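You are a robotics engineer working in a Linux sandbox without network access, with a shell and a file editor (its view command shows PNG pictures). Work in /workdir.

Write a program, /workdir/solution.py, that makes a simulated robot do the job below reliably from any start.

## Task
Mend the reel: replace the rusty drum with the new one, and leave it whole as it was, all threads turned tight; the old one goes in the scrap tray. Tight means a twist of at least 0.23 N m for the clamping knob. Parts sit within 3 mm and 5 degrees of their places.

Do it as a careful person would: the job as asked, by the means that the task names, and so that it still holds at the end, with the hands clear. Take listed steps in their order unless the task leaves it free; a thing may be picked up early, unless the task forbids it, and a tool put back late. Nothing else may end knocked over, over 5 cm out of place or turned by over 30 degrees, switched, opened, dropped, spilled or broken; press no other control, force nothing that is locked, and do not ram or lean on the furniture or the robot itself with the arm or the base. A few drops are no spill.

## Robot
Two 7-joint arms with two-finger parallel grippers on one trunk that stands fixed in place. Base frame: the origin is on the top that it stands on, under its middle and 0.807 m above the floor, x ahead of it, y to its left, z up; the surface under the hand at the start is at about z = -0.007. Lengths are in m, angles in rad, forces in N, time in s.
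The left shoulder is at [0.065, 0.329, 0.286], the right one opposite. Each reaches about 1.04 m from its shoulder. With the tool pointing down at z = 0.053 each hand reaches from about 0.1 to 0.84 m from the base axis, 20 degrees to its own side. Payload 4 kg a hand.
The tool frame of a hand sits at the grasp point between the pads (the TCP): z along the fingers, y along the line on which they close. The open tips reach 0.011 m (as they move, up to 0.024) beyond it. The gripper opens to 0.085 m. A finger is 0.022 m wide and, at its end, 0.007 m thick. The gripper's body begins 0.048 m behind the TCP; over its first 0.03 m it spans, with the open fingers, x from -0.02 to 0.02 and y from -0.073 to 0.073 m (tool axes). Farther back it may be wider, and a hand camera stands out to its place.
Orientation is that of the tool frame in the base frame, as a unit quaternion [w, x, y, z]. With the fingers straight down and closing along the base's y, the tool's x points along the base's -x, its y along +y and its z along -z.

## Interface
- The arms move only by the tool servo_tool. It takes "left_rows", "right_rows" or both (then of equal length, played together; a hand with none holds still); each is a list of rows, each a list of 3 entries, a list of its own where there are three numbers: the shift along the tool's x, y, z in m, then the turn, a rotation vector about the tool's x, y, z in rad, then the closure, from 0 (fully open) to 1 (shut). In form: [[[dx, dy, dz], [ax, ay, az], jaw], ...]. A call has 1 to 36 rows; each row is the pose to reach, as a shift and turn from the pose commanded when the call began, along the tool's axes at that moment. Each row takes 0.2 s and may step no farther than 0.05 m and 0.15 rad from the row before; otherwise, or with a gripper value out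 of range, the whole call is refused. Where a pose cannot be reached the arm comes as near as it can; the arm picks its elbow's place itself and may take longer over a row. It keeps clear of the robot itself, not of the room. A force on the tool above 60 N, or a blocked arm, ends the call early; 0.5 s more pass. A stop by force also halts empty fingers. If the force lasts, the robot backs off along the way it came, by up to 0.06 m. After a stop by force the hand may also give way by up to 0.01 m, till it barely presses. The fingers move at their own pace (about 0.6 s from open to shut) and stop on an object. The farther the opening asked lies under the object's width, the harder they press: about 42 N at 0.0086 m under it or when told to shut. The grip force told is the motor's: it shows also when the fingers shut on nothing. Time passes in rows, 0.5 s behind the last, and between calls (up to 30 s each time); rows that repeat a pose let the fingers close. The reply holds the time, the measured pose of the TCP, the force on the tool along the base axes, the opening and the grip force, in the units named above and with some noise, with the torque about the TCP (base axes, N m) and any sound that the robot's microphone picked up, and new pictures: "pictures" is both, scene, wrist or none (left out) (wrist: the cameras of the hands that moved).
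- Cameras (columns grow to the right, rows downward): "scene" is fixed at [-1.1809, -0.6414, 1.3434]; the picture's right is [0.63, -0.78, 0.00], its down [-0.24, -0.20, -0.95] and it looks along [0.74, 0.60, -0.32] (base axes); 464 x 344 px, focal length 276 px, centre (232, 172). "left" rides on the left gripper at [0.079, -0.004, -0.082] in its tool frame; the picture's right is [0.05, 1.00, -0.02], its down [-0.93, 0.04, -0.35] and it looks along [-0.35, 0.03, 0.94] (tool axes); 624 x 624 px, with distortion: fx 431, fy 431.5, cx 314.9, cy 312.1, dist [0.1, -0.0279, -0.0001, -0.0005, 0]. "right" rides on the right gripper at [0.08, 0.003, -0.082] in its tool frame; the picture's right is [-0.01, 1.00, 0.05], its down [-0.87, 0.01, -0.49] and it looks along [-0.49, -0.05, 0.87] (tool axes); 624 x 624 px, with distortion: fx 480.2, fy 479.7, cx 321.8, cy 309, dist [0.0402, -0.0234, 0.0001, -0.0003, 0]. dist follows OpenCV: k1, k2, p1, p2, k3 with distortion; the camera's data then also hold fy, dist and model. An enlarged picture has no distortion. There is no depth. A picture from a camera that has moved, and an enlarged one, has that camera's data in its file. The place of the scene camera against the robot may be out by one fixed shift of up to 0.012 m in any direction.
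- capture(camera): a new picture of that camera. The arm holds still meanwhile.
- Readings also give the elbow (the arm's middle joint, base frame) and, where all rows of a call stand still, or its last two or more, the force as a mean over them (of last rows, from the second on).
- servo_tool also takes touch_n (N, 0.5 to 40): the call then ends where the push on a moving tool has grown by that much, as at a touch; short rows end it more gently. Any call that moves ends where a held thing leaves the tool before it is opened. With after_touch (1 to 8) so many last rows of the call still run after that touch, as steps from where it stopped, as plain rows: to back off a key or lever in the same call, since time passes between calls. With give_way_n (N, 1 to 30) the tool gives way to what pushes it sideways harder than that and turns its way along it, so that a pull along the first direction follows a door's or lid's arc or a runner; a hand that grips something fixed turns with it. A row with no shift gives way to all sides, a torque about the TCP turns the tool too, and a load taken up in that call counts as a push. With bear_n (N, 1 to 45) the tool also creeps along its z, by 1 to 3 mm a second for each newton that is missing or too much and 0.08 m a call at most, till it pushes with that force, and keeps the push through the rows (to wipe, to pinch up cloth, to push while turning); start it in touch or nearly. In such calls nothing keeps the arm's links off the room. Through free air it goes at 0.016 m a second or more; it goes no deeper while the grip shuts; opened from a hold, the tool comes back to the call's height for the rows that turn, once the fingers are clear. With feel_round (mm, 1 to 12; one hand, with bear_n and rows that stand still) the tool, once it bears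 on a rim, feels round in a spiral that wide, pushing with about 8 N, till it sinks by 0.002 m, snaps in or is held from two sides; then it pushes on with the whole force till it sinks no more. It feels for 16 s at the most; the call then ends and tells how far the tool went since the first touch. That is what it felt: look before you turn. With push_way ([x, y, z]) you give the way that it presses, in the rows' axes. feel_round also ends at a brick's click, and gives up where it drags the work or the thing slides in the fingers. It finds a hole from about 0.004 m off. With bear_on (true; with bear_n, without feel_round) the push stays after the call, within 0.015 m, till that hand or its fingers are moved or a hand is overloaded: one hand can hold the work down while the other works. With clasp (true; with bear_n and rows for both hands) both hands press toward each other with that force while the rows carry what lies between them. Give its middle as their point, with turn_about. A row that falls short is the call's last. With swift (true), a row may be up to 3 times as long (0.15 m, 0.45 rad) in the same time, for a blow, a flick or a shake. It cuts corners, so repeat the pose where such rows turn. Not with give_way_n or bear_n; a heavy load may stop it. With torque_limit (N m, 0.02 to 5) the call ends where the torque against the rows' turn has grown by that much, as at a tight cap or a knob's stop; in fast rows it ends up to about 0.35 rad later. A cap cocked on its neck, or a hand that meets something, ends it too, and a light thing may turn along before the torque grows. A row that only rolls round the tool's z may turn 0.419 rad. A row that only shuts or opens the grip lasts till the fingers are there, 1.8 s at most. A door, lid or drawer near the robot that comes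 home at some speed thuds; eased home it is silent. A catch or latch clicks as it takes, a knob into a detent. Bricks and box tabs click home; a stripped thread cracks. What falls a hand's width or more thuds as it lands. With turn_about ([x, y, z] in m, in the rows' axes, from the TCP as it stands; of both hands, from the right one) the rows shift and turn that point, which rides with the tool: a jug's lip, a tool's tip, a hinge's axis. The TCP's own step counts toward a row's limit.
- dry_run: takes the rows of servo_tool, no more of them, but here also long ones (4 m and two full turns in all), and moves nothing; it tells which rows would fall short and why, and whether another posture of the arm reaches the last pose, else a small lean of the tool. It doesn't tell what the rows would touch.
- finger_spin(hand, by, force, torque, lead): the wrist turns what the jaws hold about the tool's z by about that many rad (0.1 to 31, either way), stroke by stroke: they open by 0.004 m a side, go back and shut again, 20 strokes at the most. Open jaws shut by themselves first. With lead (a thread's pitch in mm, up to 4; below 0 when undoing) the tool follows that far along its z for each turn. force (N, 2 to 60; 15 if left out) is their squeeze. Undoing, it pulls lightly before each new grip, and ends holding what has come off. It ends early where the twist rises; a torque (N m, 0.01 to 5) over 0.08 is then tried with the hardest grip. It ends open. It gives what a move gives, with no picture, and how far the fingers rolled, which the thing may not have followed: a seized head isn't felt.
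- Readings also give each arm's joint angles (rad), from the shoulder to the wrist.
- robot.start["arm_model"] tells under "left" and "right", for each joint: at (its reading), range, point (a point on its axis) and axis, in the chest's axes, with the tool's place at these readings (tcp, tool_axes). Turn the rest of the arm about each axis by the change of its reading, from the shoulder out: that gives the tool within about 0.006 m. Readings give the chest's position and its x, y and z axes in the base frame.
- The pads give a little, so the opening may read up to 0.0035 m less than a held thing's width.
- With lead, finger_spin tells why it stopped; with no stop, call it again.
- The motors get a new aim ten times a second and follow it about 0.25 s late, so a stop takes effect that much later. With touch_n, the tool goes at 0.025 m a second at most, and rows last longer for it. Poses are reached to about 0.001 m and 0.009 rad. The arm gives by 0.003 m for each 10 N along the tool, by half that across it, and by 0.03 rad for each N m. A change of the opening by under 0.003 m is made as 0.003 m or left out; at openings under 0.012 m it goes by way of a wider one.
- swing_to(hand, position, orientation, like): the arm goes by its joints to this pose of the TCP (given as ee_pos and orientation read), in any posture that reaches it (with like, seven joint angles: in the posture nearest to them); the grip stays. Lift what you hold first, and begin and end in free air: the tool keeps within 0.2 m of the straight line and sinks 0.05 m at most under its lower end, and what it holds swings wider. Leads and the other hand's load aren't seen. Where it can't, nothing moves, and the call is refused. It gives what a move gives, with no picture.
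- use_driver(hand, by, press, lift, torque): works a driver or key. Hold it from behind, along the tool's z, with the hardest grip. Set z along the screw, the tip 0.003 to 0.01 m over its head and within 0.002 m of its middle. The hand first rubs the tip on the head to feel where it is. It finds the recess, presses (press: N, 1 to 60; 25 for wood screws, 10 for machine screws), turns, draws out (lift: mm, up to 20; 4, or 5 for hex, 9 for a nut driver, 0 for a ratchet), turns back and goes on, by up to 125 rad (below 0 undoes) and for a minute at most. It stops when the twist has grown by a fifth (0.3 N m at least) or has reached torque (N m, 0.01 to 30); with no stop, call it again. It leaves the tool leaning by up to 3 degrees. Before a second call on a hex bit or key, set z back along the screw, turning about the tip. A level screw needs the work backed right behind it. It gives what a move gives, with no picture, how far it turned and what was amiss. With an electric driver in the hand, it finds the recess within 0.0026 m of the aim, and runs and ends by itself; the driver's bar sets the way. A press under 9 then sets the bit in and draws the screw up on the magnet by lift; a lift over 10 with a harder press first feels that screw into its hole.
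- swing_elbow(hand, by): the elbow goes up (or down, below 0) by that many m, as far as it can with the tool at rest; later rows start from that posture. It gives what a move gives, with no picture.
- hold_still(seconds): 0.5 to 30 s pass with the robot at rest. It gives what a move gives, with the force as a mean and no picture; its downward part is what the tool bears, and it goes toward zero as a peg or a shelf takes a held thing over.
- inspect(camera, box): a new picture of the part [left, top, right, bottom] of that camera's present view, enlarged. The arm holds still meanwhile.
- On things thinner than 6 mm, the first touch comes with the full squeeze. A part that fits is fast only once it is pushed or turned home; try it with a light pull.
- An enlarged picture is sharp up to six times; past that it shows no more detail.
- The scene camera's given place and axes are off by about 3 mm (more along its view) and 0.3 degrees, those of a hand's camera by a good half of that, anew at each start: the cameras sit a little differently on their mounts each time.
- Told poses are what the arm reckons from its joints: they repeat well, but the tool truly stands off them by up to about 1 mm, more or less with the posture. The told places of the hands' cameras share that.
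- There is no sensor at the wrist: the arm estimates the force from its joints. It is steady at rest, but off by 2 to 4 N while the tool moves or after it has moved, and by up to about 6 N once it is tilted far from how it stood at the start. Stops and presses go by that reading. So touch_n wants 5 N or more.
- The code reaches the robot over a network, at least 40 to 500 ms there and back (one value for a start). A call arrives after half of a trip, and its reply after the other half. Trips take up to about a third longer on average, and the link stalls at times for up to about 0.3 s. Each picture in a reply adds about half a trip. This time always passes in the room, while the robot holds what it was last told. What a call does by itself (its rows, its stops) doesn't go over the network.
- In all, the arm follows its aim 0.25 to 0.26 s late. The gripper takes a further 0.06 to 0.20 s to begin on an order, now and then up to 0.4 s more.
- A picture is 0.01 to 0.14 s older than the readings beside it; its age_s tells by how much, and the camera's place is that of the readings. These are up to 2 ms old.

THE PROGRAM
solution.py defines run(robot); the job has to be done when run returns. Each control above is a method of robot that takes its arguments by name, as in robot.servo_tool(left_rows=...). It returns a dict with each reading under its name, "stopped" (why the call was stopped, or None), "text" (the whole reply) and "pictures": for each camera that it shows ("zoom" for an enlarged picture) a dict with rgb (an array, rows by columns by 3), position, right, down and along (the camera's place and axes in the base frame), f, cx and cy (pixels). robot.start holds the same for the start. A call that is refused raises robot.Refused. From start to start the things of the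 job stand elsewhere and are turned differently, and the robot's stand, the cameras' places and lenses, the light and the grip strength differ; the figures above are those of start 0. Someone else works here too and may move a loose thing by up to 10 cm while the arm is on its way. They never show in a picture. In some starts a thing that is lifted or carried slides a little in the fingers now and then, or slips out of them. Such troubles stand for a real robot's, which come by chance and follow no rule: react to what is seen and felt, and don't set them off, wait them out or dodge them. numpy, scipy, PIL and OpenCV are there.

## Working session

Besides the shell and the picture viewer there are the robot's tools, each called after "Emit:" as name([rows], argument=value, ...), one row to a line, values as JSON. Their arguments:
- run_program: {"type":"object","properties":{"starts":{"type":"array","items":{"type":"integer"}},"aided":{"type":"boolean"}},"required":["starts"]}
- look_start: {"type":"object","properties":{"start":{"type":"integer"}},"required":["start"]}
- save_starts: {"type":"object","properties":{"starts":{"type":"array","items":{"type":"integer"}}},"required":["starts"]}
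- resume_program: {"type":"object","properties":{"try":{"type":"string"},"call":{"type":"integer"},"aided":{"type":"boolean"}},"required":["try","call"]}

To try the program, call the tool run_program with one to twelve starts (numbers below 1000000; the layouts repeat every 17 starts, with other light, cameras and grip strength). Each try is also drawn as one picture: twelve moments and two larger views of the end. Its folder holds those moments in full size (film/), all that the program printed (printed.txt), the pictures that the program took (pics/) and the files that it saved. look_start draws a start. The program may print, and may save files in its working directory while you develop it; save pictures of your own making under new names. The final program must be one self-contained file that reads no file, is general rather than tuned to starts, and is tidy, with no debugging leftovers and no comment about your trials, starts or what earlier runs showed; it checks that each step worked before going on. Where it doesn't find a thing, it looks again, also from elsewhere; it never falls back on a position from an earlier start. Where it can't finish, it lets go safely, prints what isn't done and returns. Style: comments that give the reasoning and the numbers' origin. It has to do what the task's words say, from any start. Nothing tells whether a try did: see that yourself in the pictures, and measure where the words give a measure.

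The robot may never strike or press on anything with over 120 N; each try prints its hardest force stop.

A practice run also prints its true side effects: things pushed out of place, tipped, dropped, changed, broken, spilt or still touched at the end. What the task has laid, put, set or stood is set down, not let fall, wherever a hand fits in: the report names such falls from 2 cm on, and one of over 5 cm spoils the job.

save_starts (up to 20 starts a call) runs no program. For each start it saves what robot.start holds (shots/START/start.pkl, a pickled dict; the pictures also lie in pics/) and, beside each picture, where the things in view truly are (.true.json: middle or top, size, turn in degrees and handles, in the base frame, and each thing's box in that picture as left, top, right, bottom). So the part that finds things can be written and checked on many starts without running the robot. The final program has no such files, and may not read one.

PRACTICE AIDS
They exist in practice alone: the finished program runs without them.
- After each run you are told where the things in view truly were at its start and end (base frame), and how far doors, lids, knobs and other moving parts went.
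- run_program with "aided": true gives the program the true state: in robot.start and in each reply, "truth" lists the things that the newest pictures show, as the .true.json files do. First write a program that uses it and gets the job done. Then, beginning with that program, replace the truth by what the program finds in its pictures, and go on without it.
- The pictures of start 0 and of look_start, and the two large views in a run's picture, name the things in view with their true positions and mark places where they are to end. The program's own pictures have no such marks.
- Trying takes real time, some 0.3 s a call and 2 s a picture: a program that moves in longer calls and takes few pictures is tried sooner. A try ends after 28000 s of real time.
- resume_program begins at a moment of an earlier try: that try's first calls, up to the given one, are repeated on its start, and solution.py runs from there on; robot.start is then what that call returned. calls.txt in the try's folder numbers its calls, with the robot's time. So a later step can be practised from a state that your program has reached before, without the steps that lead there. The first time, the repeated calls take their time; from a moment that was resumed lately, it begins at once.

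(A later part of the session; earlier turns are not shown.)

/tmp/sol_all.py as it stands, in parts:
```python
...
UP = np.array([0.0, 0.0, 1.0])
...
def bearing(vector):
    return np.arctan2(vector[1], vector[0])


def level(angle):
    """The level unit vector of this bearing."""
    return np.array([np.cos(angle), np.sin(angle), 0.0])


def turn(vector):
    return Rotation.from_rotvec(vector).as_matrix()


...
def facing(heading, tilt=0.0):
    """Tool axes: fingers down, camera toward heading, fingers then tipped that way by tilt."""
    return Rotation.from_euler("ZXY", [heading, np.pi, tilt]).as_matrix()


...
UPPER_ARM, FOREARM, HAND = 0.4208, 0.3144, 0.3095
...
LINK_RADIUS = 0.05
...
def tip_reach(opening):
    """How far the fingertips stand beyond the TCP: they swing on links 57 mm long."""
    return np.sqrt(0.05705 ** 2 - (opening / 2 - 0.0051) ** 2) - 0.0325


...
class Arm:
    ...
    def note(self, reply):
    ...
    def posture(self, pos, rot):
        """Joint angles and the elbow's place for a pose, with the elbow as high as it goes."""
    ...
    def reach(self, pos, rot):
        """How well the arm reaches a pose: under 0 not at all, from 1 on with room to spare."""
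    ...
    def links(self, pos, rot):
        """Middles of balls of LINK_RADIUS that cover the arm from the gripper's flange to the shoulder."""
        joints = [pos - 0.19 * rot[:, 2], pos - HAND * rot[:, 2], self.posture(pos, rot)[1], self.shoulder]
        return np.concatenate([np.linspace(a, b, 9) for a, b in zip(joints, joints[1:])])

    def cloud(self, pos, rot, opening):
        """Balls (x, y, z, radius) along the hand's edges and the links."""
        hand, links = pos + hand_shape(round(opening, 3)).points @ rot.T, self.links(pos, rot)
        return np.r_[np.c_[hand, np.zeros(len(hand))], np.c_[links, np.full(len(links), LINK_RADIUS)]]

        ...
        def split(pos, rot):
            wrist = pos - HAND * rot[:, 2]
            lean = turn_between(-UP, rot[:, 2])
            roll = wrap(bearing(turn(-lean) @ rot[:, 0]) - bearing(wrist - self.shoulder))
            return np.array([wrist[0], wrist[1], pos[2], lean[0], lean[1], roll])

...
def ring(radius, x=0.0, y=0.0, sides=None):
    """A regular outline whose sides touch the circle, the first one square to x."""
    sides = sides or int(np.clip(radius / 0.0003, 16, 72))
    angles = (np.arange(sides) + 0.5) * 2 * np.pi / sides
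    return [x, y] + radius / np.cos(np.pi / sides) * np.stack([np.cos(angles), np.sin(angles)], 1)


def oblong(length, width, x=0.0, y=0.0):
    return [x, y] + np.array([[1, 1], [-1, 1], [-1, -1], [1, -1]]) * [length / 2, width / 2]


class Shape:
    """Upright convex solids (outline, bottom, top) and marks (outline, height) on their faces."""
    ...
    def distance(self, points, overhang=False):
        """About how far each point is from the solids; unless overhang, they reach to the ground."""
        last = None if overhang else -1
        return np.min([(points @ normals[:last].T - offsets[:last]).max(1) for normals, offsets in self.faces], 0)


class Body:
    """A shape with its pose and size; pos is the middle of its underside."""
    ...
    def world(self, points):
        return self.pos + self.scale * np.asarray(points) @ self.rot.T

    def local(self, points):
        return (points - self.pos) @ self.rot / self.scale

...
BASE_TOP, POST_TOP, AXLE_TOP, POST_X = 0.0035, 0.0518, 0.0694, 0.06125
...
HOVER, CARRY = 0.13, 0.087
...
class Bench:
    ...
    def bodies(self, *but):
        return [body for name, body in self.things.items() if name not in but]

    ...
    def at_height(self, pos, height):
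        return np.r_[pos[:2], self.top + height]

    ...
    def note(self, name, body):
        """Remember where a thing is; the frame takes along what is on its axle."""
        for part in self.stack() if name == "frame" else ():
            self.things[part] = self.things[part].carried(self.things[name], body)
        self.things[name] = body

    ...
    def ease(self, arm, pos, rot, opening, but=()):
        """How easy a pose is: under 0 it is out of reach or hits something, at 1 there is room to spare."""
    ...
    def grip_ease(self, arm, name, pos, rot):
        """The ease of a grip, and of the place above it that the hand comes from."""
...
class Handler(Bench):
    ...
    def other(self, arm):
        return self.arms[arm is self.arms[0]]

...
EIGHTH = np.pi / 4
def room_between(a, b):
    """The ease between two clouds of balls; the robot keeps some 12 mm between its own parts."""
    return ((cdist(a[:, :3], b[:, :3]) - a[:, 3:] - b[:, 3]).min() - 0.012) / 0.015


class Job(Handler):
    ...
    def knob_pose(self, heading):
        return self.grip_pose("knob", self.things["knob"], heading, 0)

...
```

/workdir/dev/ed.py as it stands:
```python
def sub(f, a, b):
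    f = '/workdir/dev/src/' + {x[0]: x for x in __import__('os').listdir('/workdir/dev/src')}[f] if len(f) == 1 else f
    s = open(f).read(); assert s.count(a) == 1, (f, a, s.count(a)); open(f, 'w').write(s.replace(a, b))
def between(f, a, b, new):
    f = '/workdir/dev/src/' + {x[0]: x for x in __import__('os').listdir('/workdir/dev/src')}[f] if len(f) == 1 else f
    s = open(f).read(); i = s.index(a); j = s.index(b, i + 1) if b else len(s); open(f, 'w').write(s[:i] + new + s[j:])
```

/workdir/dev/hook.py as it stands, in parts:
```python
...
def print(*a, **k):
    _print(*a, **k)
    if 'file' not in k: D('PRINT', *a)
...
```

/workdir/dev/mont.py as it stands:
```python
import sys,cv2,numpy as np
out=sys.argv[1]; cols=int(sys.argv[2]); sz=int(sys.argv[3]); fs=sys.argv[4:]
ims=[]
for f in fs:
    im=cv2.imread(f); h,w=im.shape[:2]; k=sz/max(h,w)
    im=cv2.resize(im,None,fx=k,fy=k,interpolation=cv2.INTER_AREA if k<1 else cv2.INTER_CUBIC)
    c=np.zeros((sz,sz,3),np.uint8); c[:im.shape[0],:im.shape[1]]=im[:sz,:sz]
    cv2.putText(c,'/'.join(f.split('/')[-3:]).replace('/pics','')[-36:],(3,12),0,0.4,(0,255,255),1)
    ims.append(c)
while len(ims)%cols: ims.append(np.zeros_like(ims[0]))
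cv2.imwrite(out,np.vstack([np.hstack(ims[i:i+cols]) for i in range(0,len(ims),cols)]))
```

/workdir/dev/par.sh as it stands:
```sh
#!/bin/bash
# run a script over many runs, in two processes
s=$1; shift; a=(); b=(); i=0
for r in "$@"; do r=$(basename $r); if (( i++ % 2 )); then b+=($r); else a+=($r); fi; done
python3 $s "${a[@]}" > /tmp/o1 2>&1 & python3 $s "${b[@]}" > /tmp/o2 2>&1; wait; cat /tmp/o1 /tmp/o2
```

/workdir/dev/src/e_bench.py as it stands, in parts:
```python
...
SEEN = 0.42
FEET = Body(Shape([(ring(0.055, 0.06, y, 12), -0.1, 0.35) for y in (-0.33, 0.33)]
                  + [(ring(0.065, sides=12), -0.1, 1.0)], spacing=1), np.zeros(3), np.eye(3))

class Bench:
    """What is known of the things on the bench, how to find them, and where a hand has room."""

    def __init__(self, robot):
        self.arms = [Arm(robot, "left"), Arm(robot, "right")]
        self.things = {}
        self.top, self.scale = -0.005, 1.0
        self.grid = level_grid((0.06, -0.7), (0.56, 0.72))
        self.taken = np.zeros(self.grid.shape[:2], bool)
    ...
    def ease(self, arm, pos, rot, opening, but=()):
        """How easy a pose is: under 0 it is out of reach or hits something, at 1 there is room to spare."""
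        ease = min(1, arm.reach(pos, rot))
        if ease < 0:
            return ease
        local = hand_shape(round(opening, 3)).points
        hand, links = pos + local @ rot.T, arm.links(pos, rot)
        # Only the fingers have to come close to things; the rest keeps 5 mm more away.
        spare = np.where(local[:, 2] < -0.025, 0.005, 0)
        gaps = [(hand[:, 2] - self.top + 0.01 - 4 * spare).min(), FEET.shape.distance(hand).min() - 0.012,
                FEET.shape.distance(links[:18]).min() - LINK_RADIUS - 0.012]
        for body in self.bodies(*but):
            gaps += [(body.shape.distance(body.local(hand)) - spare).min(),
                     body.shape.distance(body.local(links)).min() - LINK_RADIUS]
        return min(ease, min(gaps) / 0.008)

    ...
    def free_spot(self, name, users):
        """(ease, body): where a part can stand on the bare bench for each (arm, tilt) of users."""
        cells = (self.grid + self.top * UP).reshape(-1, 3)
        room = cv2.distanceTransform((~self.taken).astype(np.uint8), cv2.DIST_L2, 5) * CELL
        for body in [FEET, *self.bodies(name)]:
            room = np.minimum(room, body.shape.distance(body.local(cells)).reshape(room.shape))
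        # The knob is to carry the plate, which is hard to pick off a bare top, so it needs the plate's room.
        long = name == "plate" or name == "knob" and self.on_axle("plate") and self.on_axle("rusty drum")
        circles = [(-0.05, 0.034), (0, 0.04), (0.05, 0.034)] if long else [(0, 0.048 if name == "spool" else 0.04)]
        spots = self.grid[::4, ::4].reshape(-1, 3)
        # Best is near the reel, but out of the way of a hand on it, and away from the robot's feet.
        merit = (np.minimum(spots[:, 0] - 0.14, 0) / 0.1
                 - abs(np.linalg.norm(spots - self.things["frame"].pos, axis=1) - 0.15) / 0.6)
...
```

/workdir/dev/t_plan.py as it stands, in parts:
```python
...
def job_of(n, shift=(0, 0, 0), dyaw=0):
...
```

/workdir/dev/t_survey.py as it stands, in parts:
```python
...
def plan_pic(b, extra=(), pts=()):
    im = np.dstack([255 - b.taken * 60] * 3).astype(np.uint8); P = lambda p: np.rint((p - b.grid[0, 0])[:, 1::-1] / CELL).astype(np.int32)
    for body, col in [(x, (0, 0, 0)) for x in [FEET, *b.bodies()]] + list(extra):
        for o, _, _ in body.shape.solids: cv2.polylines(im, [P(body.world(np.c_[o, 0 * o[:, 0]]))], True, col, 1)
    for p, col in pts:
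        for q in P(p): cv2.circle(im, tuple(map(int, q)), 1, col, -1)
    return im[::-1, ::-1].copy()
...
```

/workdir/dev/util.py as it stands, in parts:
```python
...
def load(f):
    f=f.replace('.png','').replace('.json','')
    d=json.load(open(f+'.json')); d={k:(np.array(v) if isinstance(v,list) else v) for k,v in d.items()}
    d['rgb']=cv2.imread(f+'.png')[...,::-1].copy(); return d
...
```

View /workdir/runs/023_start0/film.png

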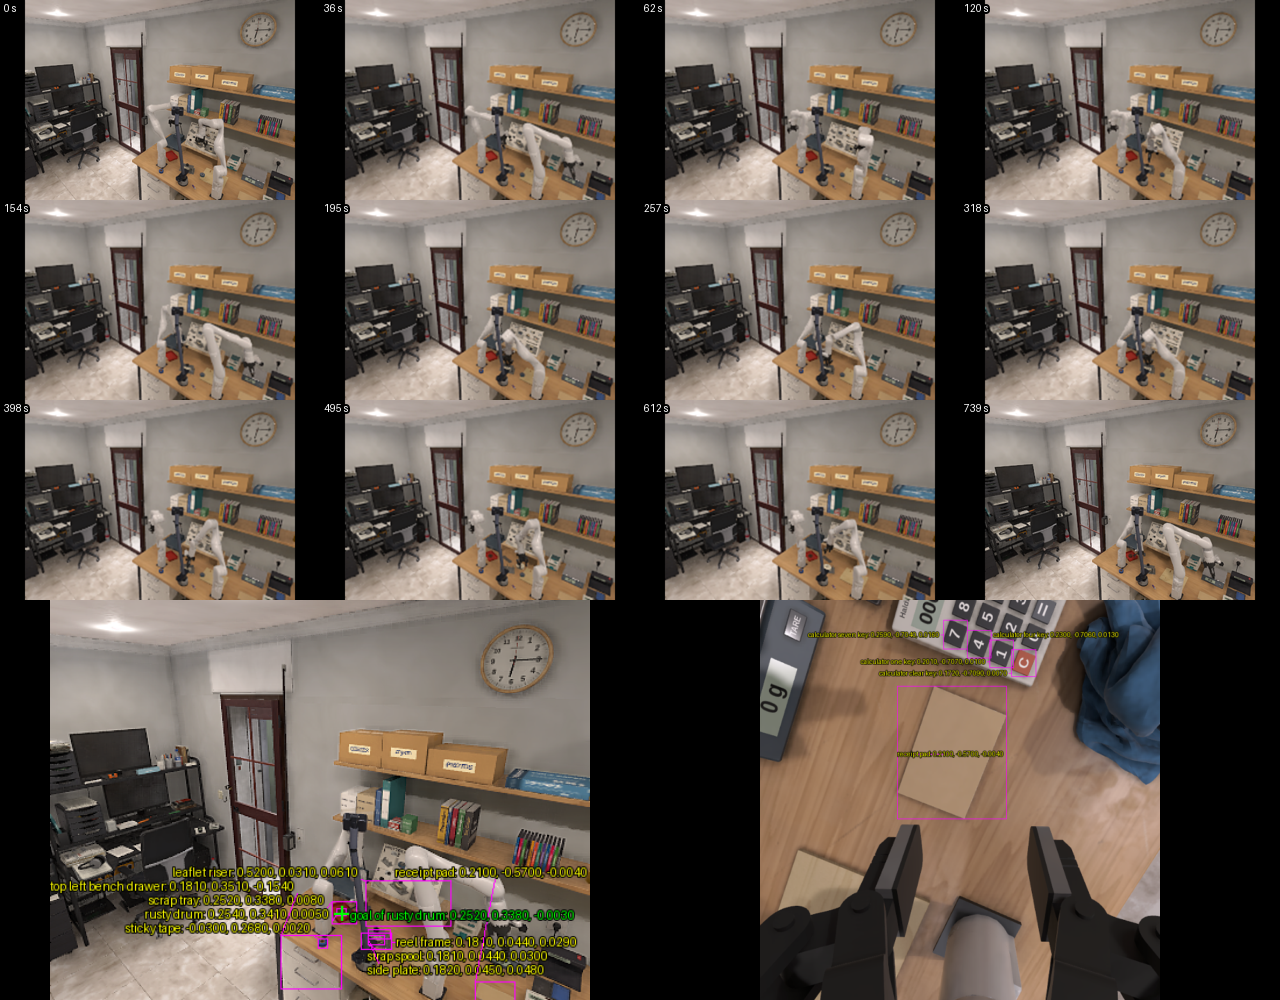

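```bash
cd /workdir/dev && cat > t.py <<'E'
from t_plan import *
log=pickle.load(open('/workdir/runs/023_start0/log.pkl','rb')); j=job_of(0); a=j.arms[1]; np.set_printoptions(precision=3)
for n in (60,62,67,69,74):
    r=log[n-1]; a.note(r); print(n,[l for l in r['text'].split('\n') if not l.startswith(('left_','right_','chest','t:','hardest','the left'))], a.joints, bearing(a.rot[:,0]), r['right_elbow'])
last=None
for r in log:
    for t in r.get('truth') or []:
        if t['name']=='leaflet riser' and t['centre']!=last: print(r['call'][0], t['centre'], t['yaw'], r['right_ee_pos']); last=t['centre']
        elif t['name']=='leaflet riser': print(r['call'][0], end=' ')
print()
for r in log:
    for a in j.arms:
        a.note(r); c=a.cloud(a.pos,a.rot,0.05); d=(j.things['riser'].shape.distance(j.things['riser'].local(c[:,:3]))-c[:,3])
        if d.min()<0.012: print((r['call'][0],a.hand,int(1000*d.min())),end=' ')
print('\nelbow max x',[max(r[h+'_elbow'][0] for r in log) for h in('left','right')])
print(log[314]['call'][2].keys(), [log[i]['right_width'] for i in range(309,317)], [log[i]['right_ee_pos'][2] for i in range(309,317)])
E
python3 t.py; grep -v "PRINT   \[" ../runs/023_start0/dbg.txt | awk -F'[][ ]' '$2>158 && $2<228' | cut -c1-120
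```

```text
60 ["right joints allow a turn about the tool's z of: [3.84, -3.84]", 'stops so far: 1'] [ 1.236  0.562 -0.016  1.962  0.012  0.618  0.232] 1.4901604804570863 [0.1391, -0.1198, 0.6418]
62 ["right joints allow a turn about the tool's z of: [0.0, -5.411]", 'stops so far: 1'] [ 1.927  0.785  1.058  1.983 -0.881  0.93  -0.48 ] -0.08004155502447755 [-0.0368, -0.044, 0.579]
67 ["right joints allow a turn about the tool's z of: [3.142, -2.269]", 'stops so far: 1'] [ 1.408  0.564  0.225  1.962 -0.201  0.642  2.014] 3.071551862018961 [0.102, -0.1081, 0.6409]
69 ["right joints allow a turn about the tool's z of: [0.0, -5.411]", 'stops so far: 1'] [ 1.936  0.78   1.058  1.993 -0.885  0.913 -0.483] -0.08404613670200392 [-0.0389, -0.047, 0.581]
74 ["right joints allow a turn about the tool's z of: [5.585, -2.443]", 'stops so far: 1'] [ 0.546  0.918 -1.15   1.93   1.005  1.025  0.888] 3.059547405125073 [0.3472, -0.1661, 0.546]
1 [0.511, 0.031, 0.061] -90.0 [0.3767, -0.004, 0.2442]
2 3 4 5 10 11 12 13 14 15 21 22 23 24 25 26 31 32 33 34 35 36 37 38 39 40 41 42 43 44 45 48 49 50 51 52 53 54 55 56 57 58 59 60 61 62 63 64 65 66 67 68 69 70 71 72 73 74 75 76 77 78 79 80 81 82 83 84 85 86 87 88 89 90 91 92 93 94 95 96 97 98 99 100 101 102 103 104 105 106 107 108 109 110 111 112 113 114 115 116 117 118 119 120 121 122 123 124 125 126 127 128 129 130 131 132 133 134 135 136 137 138 139 140 141 142 143 144 145 146 147 148 149 150 151 152 153 154 155 156 157 158 159 160 161 162 163 164 165 166 167 168 169 170 171 172 173 174 175 176 177 178 179 180 181 182 183 184 185 186 187 188 189 190 191 192 193 194 195 196 197 198 199 200 201 202 203 204 205 206 [0.52, 0.031, 0.061] -91.0 [0.3739, 0.1193, 0.1225]
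207 208 209 210 211 212 213 214 215 216 217 218 219 220 221 222 223 224 225 226 227 228 229 230 231 232 233 234 235 236 237 238 239 240 241 242 243 244 245 246 247 248 249 250 251 252 253 254 255 256 257 258 259 260 261 262 263 264 265 266 267 268 269 270 271 272 273 274 275 276 277 278 279 280 281 282 283 284 285 286 287 288 289 290 291 292 293 294 295 296 297 298 299 300 301 302 303 304 305 306 307 308 309 310 311 312 313 314 315 316 317 318 319 320 321 322 323 324 325 326 327 328 329 330 331 332 333 334 335 336 337 338 339 340 341 342 343 344 345 346 347 348 349 350 351 352 353 354 355 356 357 358 359 360 361 362 363 364 365 366 367 368 369 370 371 372 373 374 375 376 377 378 379 380 381 382 383 384 385 386 387 388 389 390 391 392 393 394 395 396 397 398 399 400 401 402 403 404 405 406 407 408 409 410 411 412 413 414 415 416 417 418 419 420 421 422 423 424 425 426 427 428 431 432 433 434 435 
(206, 'right', -9) (207, 'right', -9) 
elbow max x [0.3892, 0.351]
dict_keys(['right_rows', 'pictures']) [0.0435, 0.0435, 0.0435, 0.0435, 0.0295, 0.0196, 0.0435, 0.0435] [0.04, 0.0404, 0.0403, 0.0403, 0.0404, 0.1069, 0.1068, 0.1234]
[165 t=346]   stroke False 1.40 0.15 w 33.2 [1.1 1.5 0.9]
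[171 t=359] PLAN knob bench 3.70 right 0.00 tilt 0 0s
[173 t=360]   fit frame ok 0.72 d [-1.7  1.   0. ] dyaw 9.3 tilt 0.0 h 0.0 TRUE err [ 0.2  0.3 -1. ] tilt 0
[173 t=360]   fit knob ok 0.75 d [ 0.1 -0.2  2. ] dyaw 15.8 tilt 0.0 h 63.0 TRUE err [ 0.2  0.1 -0.2] tilt 0
[182 t=371] picked knob 0.0308
[184 t=374]   fit knob ok 0.83 d [ 0.9 -0.   0. ] dyaw 2.2 tilt 0.2 h 100.3 TRUE err [ 0.9  0.2 -0.8] tilt 0
[190 t=383]   touch [-0.2  0.6  7.8] [-0.4  0.7  0.3]
[191 t=384]   fit knob ok 0.81 d [-0.1  0.3  0. ] dyaw -1.9 tilt 0.2 h -0.2 TRUE err [ 0.8 -0.1 -0.2] tilt 0
[194 t=389]   fit knob ok 0.81 d [ 6.2 -2.1  0. ] dyaw 0.2 tilt 0.2 h -0.2 TRUE err [-0.  -0.2 -0.2] tilt 0
[194 t=389] put knob bench True [322. 139.  -7.]
[194 t=389] PLAN plate knob 3.51 right 0.00 tilt 0.2 0s
[196 t=392]   fit frame ok 0.73 d [ 0.3 -0.1  0. ] dyaw -0.3 tilt 0.0 h 0.0 TRUE err [ 0.5 -0.7 -1. ] tilt 0
[196 t=392]   fit plate ok 0.59 d [-0.5 -0.1 -0.1] dyaw 0.1 tilt 0.0 h 51.9 TRUE err [-0.   0.1  0.1] tilt 0
[205 t=404] picked plate 0.0491
[207 t=407]   fit plate ok 0.80 d [-0.  -0.6  0. ] dyaw 0.0 tilt 0.5 h 108.7 TRUE err [ 0.9  0.1 -0.4] tilt 1
[207 t=407]   fit knob ok 0.86 d [ 0.2 -0.4  0. ] dyaw -0.1 tilt 0.2 h -0.2 TRUE err [ 0.2 -0.6 -0.2] tilt 0
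[213 t=416]   touch [0.4 0.8 8.1] [ 0.1  1.3 -2.4]
[214 t=417]   fit plate ok 0.84 d [-0.4 -0.1  0. ] dyaw 0.2 tilt 0.5 h 17.6 TRUE err [ 0.2  0.3 -0.2] tilt 1
[217 t=422]   fit plate ok 0.88 d [-0. -0.  0.] dyaw 0.0 tilt 0.5 h 17.6 TRUE err [ 0.2 -0.7  0.8] tilt 0
[217 t=422] put plate knob True [322. 139.  11.]
[217 t=422] PLAN spool bench 3.70 right 5.50 tilt 0 0s
[219 t=424]   fit frame ok 0.74 d [-0.4 -1.1  0. ] dyaw 0.3 tilt 0.0 h 0.0 TRUE err [ 1.  -0.8 -1. ] tilt 0
[219 t=424]   fit spool ok 0.70 d [-0.  -0.2 -0. ] dyaw 0.0 tilt 0.0 h 19.0 TRUE err [ 1.  -0.  -0.6] tilt 0
```

```bash
cd /workdir/dev && python3 - <<'E'
from ed import *
between('e', 'FEET = Body(', 'class Bench', '''# The arms' feet and the mast between them, and the wall shelves, which an elbow can reach.
FEET = Shape([(ring(0.055, 0.06, y, 12), -0.1, 0.35) for y in (-0.33, 0.33)]
             + [(ring(0.065, sides=12), -0.1, 1.0)], spacing=1)
SHELVES = Shape([(oblong(0.4, 2, 0.6), 0.52, 1.2)], spacing=1)


''')
sub('e', '''FEET.shape.distance(hand).min() - 0.012,
                FEET.shape.distance(links[:18]).min() - LINK_RADIUS - 0.012]''', '''FEET.distance(hand).min() - 0.012,
                FEET.distance(links[:18]).min() - LINK_RADIUS - 0.012,
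                SHELVES.distance(links, overhang=True).min() - LINK_RADIUS]''')
sub('e', '''        for body in [FEET, *self.bodies(name)]:''', '''        for body in [Body(FEET, np.zeros(3), np.eye(3)), *self.bodies(name)]:''')
E
sed -i 's/for x in \[FEET, /for x in [Body(FEET, np.zeros(3), np.eye(3)), /' t_survey.py; ./par.sh t_plan.py $(seq 0 16); python3 mont.py /tmp/m.png 4 400 ../shots/{0,1,3,9,10,12,14,16}/pics/*scene.png
```

```text
0 right 201 0.31 sweep 90 at [23. 85.] lean 0.65 toward 48 cam [-0.1  0.9 -0.4] 1s 3s
2 right 197 0.43 sweep 180 at [54. 71.] lean 0.65 toward 53 cam [ 0.5  0.6 -0.6] 1s 2s
4 right 241 0.46 sweep 90 at [31. 83.] lean 0.65 toward 57 cam [-0.3  0.9 -0.4] 1s 2s
6 right 150 0.44 sweep 90 at [10. 87.] lean 0.65 toward 71 cam [-0.5  0.8 -0.4] 1s 2s
8 right 186 0.07 sweep 90 at [45. 76.] lean 0.65 toward 17 cam [ 0.8  0.2 -0.6] 1s 4s
10 right 195 0.82 sweep 180 at [-9. 94.] lean 0.80 toward 107 cam [ 0.5  0.7 -0.5] 1s 2s
12 right 99 0.27 sweep 90 at [-2. 86.] lean 0.65 toward 65 cam [-0.4  0.8 -0.4] 1s 2s
14 right 323 0.34 sweep 180 at [-58.  78.] lean 0.80 toward 100 cam [-1.  -0.2 -0. ] 1s 4s
16 right 231 0.48 sweep 90 at [49. 76.] lean 0.80 toward 73 cam [ 0.5 -0.7  0.5] 1s 2s
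1 right 220 0.36 sweep 180 at [67. 58.] lean 0.65 toward 69 cam [ 0.3  0.7 -0.6] 1s 3s
3 right 168 0.50 sweep 135 at [-33.  86.] lean 0.80 toward 82 cam [ 0.8  0.4 -0.5] 1s 2s
5 right 100 0.30 sweep 90 at [-8. 85.] lean 0.65 toward 83 cam [-0.6  0.6 -0.4] 1s 2s
7 right 293 0.70 sweep 180 at [-39.  90.] lean 0.80 toward 100 cam [-1.  -0.2  0. ] 1s 2s
9 right 138 0.37 sweep 90 at [15. 85.] lean 0.65 toward 68 cam [-0.4  0.8 -0.4] 1s 2s
11 right 203 0.23 sweep 90 at [41. 77.] lean 0.65 toward 64 cam [-0.4  0.8 -0.4] 1s 3s
13 right 193 0.40 sweep 180 at [24. 85.] lean 0.65 toward 60 cam [ 0.4  0.7 -0.6] 1s 3s
15 right 204 0.50 sweep 90 at [38. 83.] lean 0.65 toward 53 cam [-0.2  0.9 -0.4] 1s 2s
```

```bash
cd /workdir/dev && cat > t.py <<'E'
from t_plan import *
from scipy.spatial import cKDTree
np.set_printoptions(precision=2)
for n in map(int,sys.argv[1:]):
  for w in (1,0):
    j = job_of(n); arm=j.worker=j.arms[w]; h = j.other(arm); frame=j.things['frame']; rng=np.random.default_rng(0)
    poses = [j.knob_pose(i * EIGHTH / 2) for i in range(16)]; eases=np.array([j.grip_ease(arm, "knob", *pose) for pose in poses])
    if eases.max()<0: continue
    low = [arm.cloud(pos, rot, 0.045) for pos, rot in poses]
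    def ev(p,full=False):
        sx,sy,x,swing,lean,roll=p; x=np.clip(x,0.035,0.073)
        spot = frame.world(np.r_[np.sign(sx)*x,np.sign(sy)*0.043, BASE_TOP]); away = bearing(spot - frame.pos) + swing
        rot = turn(lean * np.cross(UP, level(away))) @ facing(away + roll); pos = spot + rot @ (np.sign(rot[2].round(6)) * [0.011, 0.007, tip_reach(0)])
        r=min(h.reach(pos,rot),h.reach(j.at_height(pos,HOVER),rot))
        if r<0: return r-2
        e=j.ease(h,pos+0.01*UP,rot,0)
        if e<0: return -1+e/100
        c=h.cloud(pos,rot,0); room=np.minimum(eases,[room_between(c,x) for x in low])
        m=[max(room.take(range(f,f+k+1),mode='wrap').min() for f in range(0,16,2)) for k in (4,6,8)]
        if full: q,el=h.posture(pos,rot); return f"reach {r:.2f} ease {e:.2f} room {np.array(m)} span {np.linalg.norm(pos-HAND*rot[:,2]-h.shoulder):.3f} roll7 {q[6]:.2f} elbow {el} away {np.degrees(away):.0f}"
        return min(r,e,m[1])
    P=rng.uniform([-1,-1,0.035,-1.3,0.3,-3.14],[1,1,0.08,1.3,1.1,3.14],(2500,6)); v=np.array([ev(p) for p in P]); res=[]
    for i in np.argsort(-v)[:3]:
        p,b=P[i],v[i]
        for k in range(150):
            q=p+rng.normal(size=6)*[0,0,0.01,0.15,0.08,0.2]*rng.uniform(0.1,1); e=ev(q)
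            if e>b: p,b=q,e
        res.append((b,p))
    b,p=max(res,key=lambda x:x[0]); print(n,arm.hand,f'{b:.2f}',p[2:],ev(p,True),flush=True)
E
./par.sh t.py 8 11 12 0 5 14
```

```text
8 right 0.73 [ 0.08  0.6   0.7  -0.94] reach 2.08 ease 0.73 room [ 0.9   0.76 -0.14] span 0.622 roll7 0.52 elbow [0.28 0.02 0.46] away -23
8 left 0.68 [ 0.07 -0.82  0.76  1.03] reach 2.84 ease 0.68 room [ 0.81  0.81 -0.16] span 0.570 roll7 0.66 elbow [ 0.3  -0.05  0.49] away 15
12 right 0.38 [ 0.07 -0.56  0.76  0.59] reach 2.73 ease 0.38 room [1.   0.43 0.43] span 0.320 roll7 -0.62 elbow [0.35 0.22 0.57] away 60
12 left 0.72 [ 0.05  0.47  1.06 -2.46] reach 0.72 ease 0.78 room [0.77 0.77 0.77] span 0.628 roll7 -2.12 elbow [0.13 0.07 0.41] away 108
5 right 1.00 [ 0.08 -0.72  0.81  1.19] reach 1.62 ease 1.00 room [1. 1. 1.] span 0.660 roll7 -0.57 elbow [ 0.14 -0.06  0.41] away -123
5 left 0.83 [ 0.05  0.41  0.96 -2.39] reach 1.35 ease 0.83 room [0.91 0.91 0.91] span 0.631 roll7 -1.95 elbow [0.17 0.05 0.42] away 111
11 right 0.53 [ 0.06 -0.04  0.63 -0.01] reach 3.50 ease 0.53 room [0.8  0.56 0.56] span 0.340 roll7 -0.20 elbow [0.33 0.21 0.58] away 57
11 left 0.76 [ 0.08 -1.02  0.76  1.57] reach 2.64 ease 0.88 room [0.79 0.76 0.76] span 0.597 roll7 1.12 elbow [ 0.33 -0.07  0.47] away 5
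0 right 0.58 [ 0.1   0.29  0.59 -0.69] reach 3.71 ease 0.63 room [0.65 0.58 0.58] span 0.534 roll7 0.42 elbow [0.28 0.07 0.53] away -25
0 left 1.00 [ 0.08 -0.37  0.68  0.1 ] reach 3.02 ease 1.00 room [1. 1. 1.] span 0.328 roll7 -0.01 elbow [ 0.33 -0.19  0.58] away -63
14 right 0.34 [ 0.07 -0.04  0.8   0.07] reach 0.87 ease 0.43 room [0.34 0.34 0.34] span 0.274 roll7 0.10 elbow [0.02 0.66 0.54] away 128
```

```bash
cd /workdir/dev && sed -i 's/        if r<0: return r-2/        if r<0 or min(h.posture(pos,rot)[0][5],h.posture(j.at_height(pos,HOVER),rot)[0][5])<0: return min(r,0)-2/; s/roll7 {q\[6\]:.2f} elbow {el}/q {q[4:]}/; s/for w in (1,0)/for w in (1,)/' t.py && ./par.sh t.py $(seq 0 16)
```

```text
0 right 0.58 [ 0.1   0.29  0.59 -0.69] reach 3.71 ease 0.63 room [0.65 0.58 0.58] span 0.534 q [-0.24  1.21  0.42] away -25
2 right 0.68 [ 0.08  1.05  0.75 -0.  ] reach 2.58 ease 0.71 room [0.91 0.68 0.29] span 0.611 q [-0.5   1.43 -0.54] away -6
4 right 1.00 [ 0.08  0.52  0.73 -1.11] reach 2.27 ease 1.00 room [1.   1.   0.93] span 0.603 q [-0.34  1.46  0.75] away -18
6 right 0.34 [ 0.08 -0.33  0.75 -1.55] reach 2.39 ease 0.37 room [0.94 0.34 0.34] span 0.312 q [-1.54  0.75  1.57] away 66
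8 right 0.73 [ 0.08  0.6   0.7  -0.94] reach 2.08 ease 0.73 room [ 0.9   0.76 -0.14] span 0.622 q [-0.35  1.5   0.52] away -23
10 right 1.00 [ 0.07 -0.19  0.72  0.05] reach 5.01 ease 1.00 room [1. 1. 1.] span 0.377 q [-0.55  0.88 -0.19] away 82
12 right 0.39 [ 0.08 -0.52  0.73  0.59] reach 1.75 ease 0.39 room [1.   0.49 0.44] span 0.296 q [-1.54  0.73 -0.53] away 65
14 right 0.34 [ 0.07 -0.04  0.8   0.07] reach 0.87 ease 0.43 room [0.34 0.34 0.34] span 0.274 q [-0.67  0.63  0.1 ] away 128
16 right 0.71 [ 0.08  0.22  0.73 -0.41] reach 3.95 ease 0.71 room [1.   0.73 0.73] span 0.351 q [-0.67  0.81  0.3 ] away 70
1 right 0.43 [ 0.06  1.16  0.79 -0.19] reach 1.86 ease 0.43 room [0.46 0.46 0.22] span 0.639 q [-0.49  1.55 -0.37] away -9
3 right 1.00 [ 0.06 -0.04  0.92  2.03] reach 1.02 ease 1.00 room [1.   1.   0.42] span 0.287 q [-1.35  0.85 -1.73] away 116
5 right 1.00 [ 0.08 -0.72  0.81  1.19] reach 1.62 ease 1.00 room [1. 1. 1.] span 0.660 q [ 0.54  1.59 -0.57] away -123
7 right 1.00 [ 0.07 -0.37  0.75  0.02] reach 1.31 ease 1.00 room [1. 1. 1.] span 0.285 q [-0.73  0.66  0.09] away 94
9 right 0.61 [ 0.09 -0.27  0.74  0.59] reach 1.86 ease 0.61 room [0.98 0.66 0.49] span 0.298 q [-1.53  0.74 -0.54] away 67
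11 right 0.53 [ 0.06 -0.04  0.63 -0.01] reach 3.50 ease 0.53 room [0.8  0.56 0.56] span 0.340 q [-1.23  0.66 -0.2 ] away 57
13 right 0.69 [ 0.07 -0.24  0.6   0.17] reach 4.85 ease 0.86 room [0.85 0.69 0.69] span 0.373 q [-0.44  0.82 -0.35] away 62
15 right 0.91 [ 0.11  0.57  0.68 -1.03] reach 2.05 ease 0.91 room [0.98 0.91 0.8 ] span 0.630 q [-0.35  1.5   0.59] away -19
```

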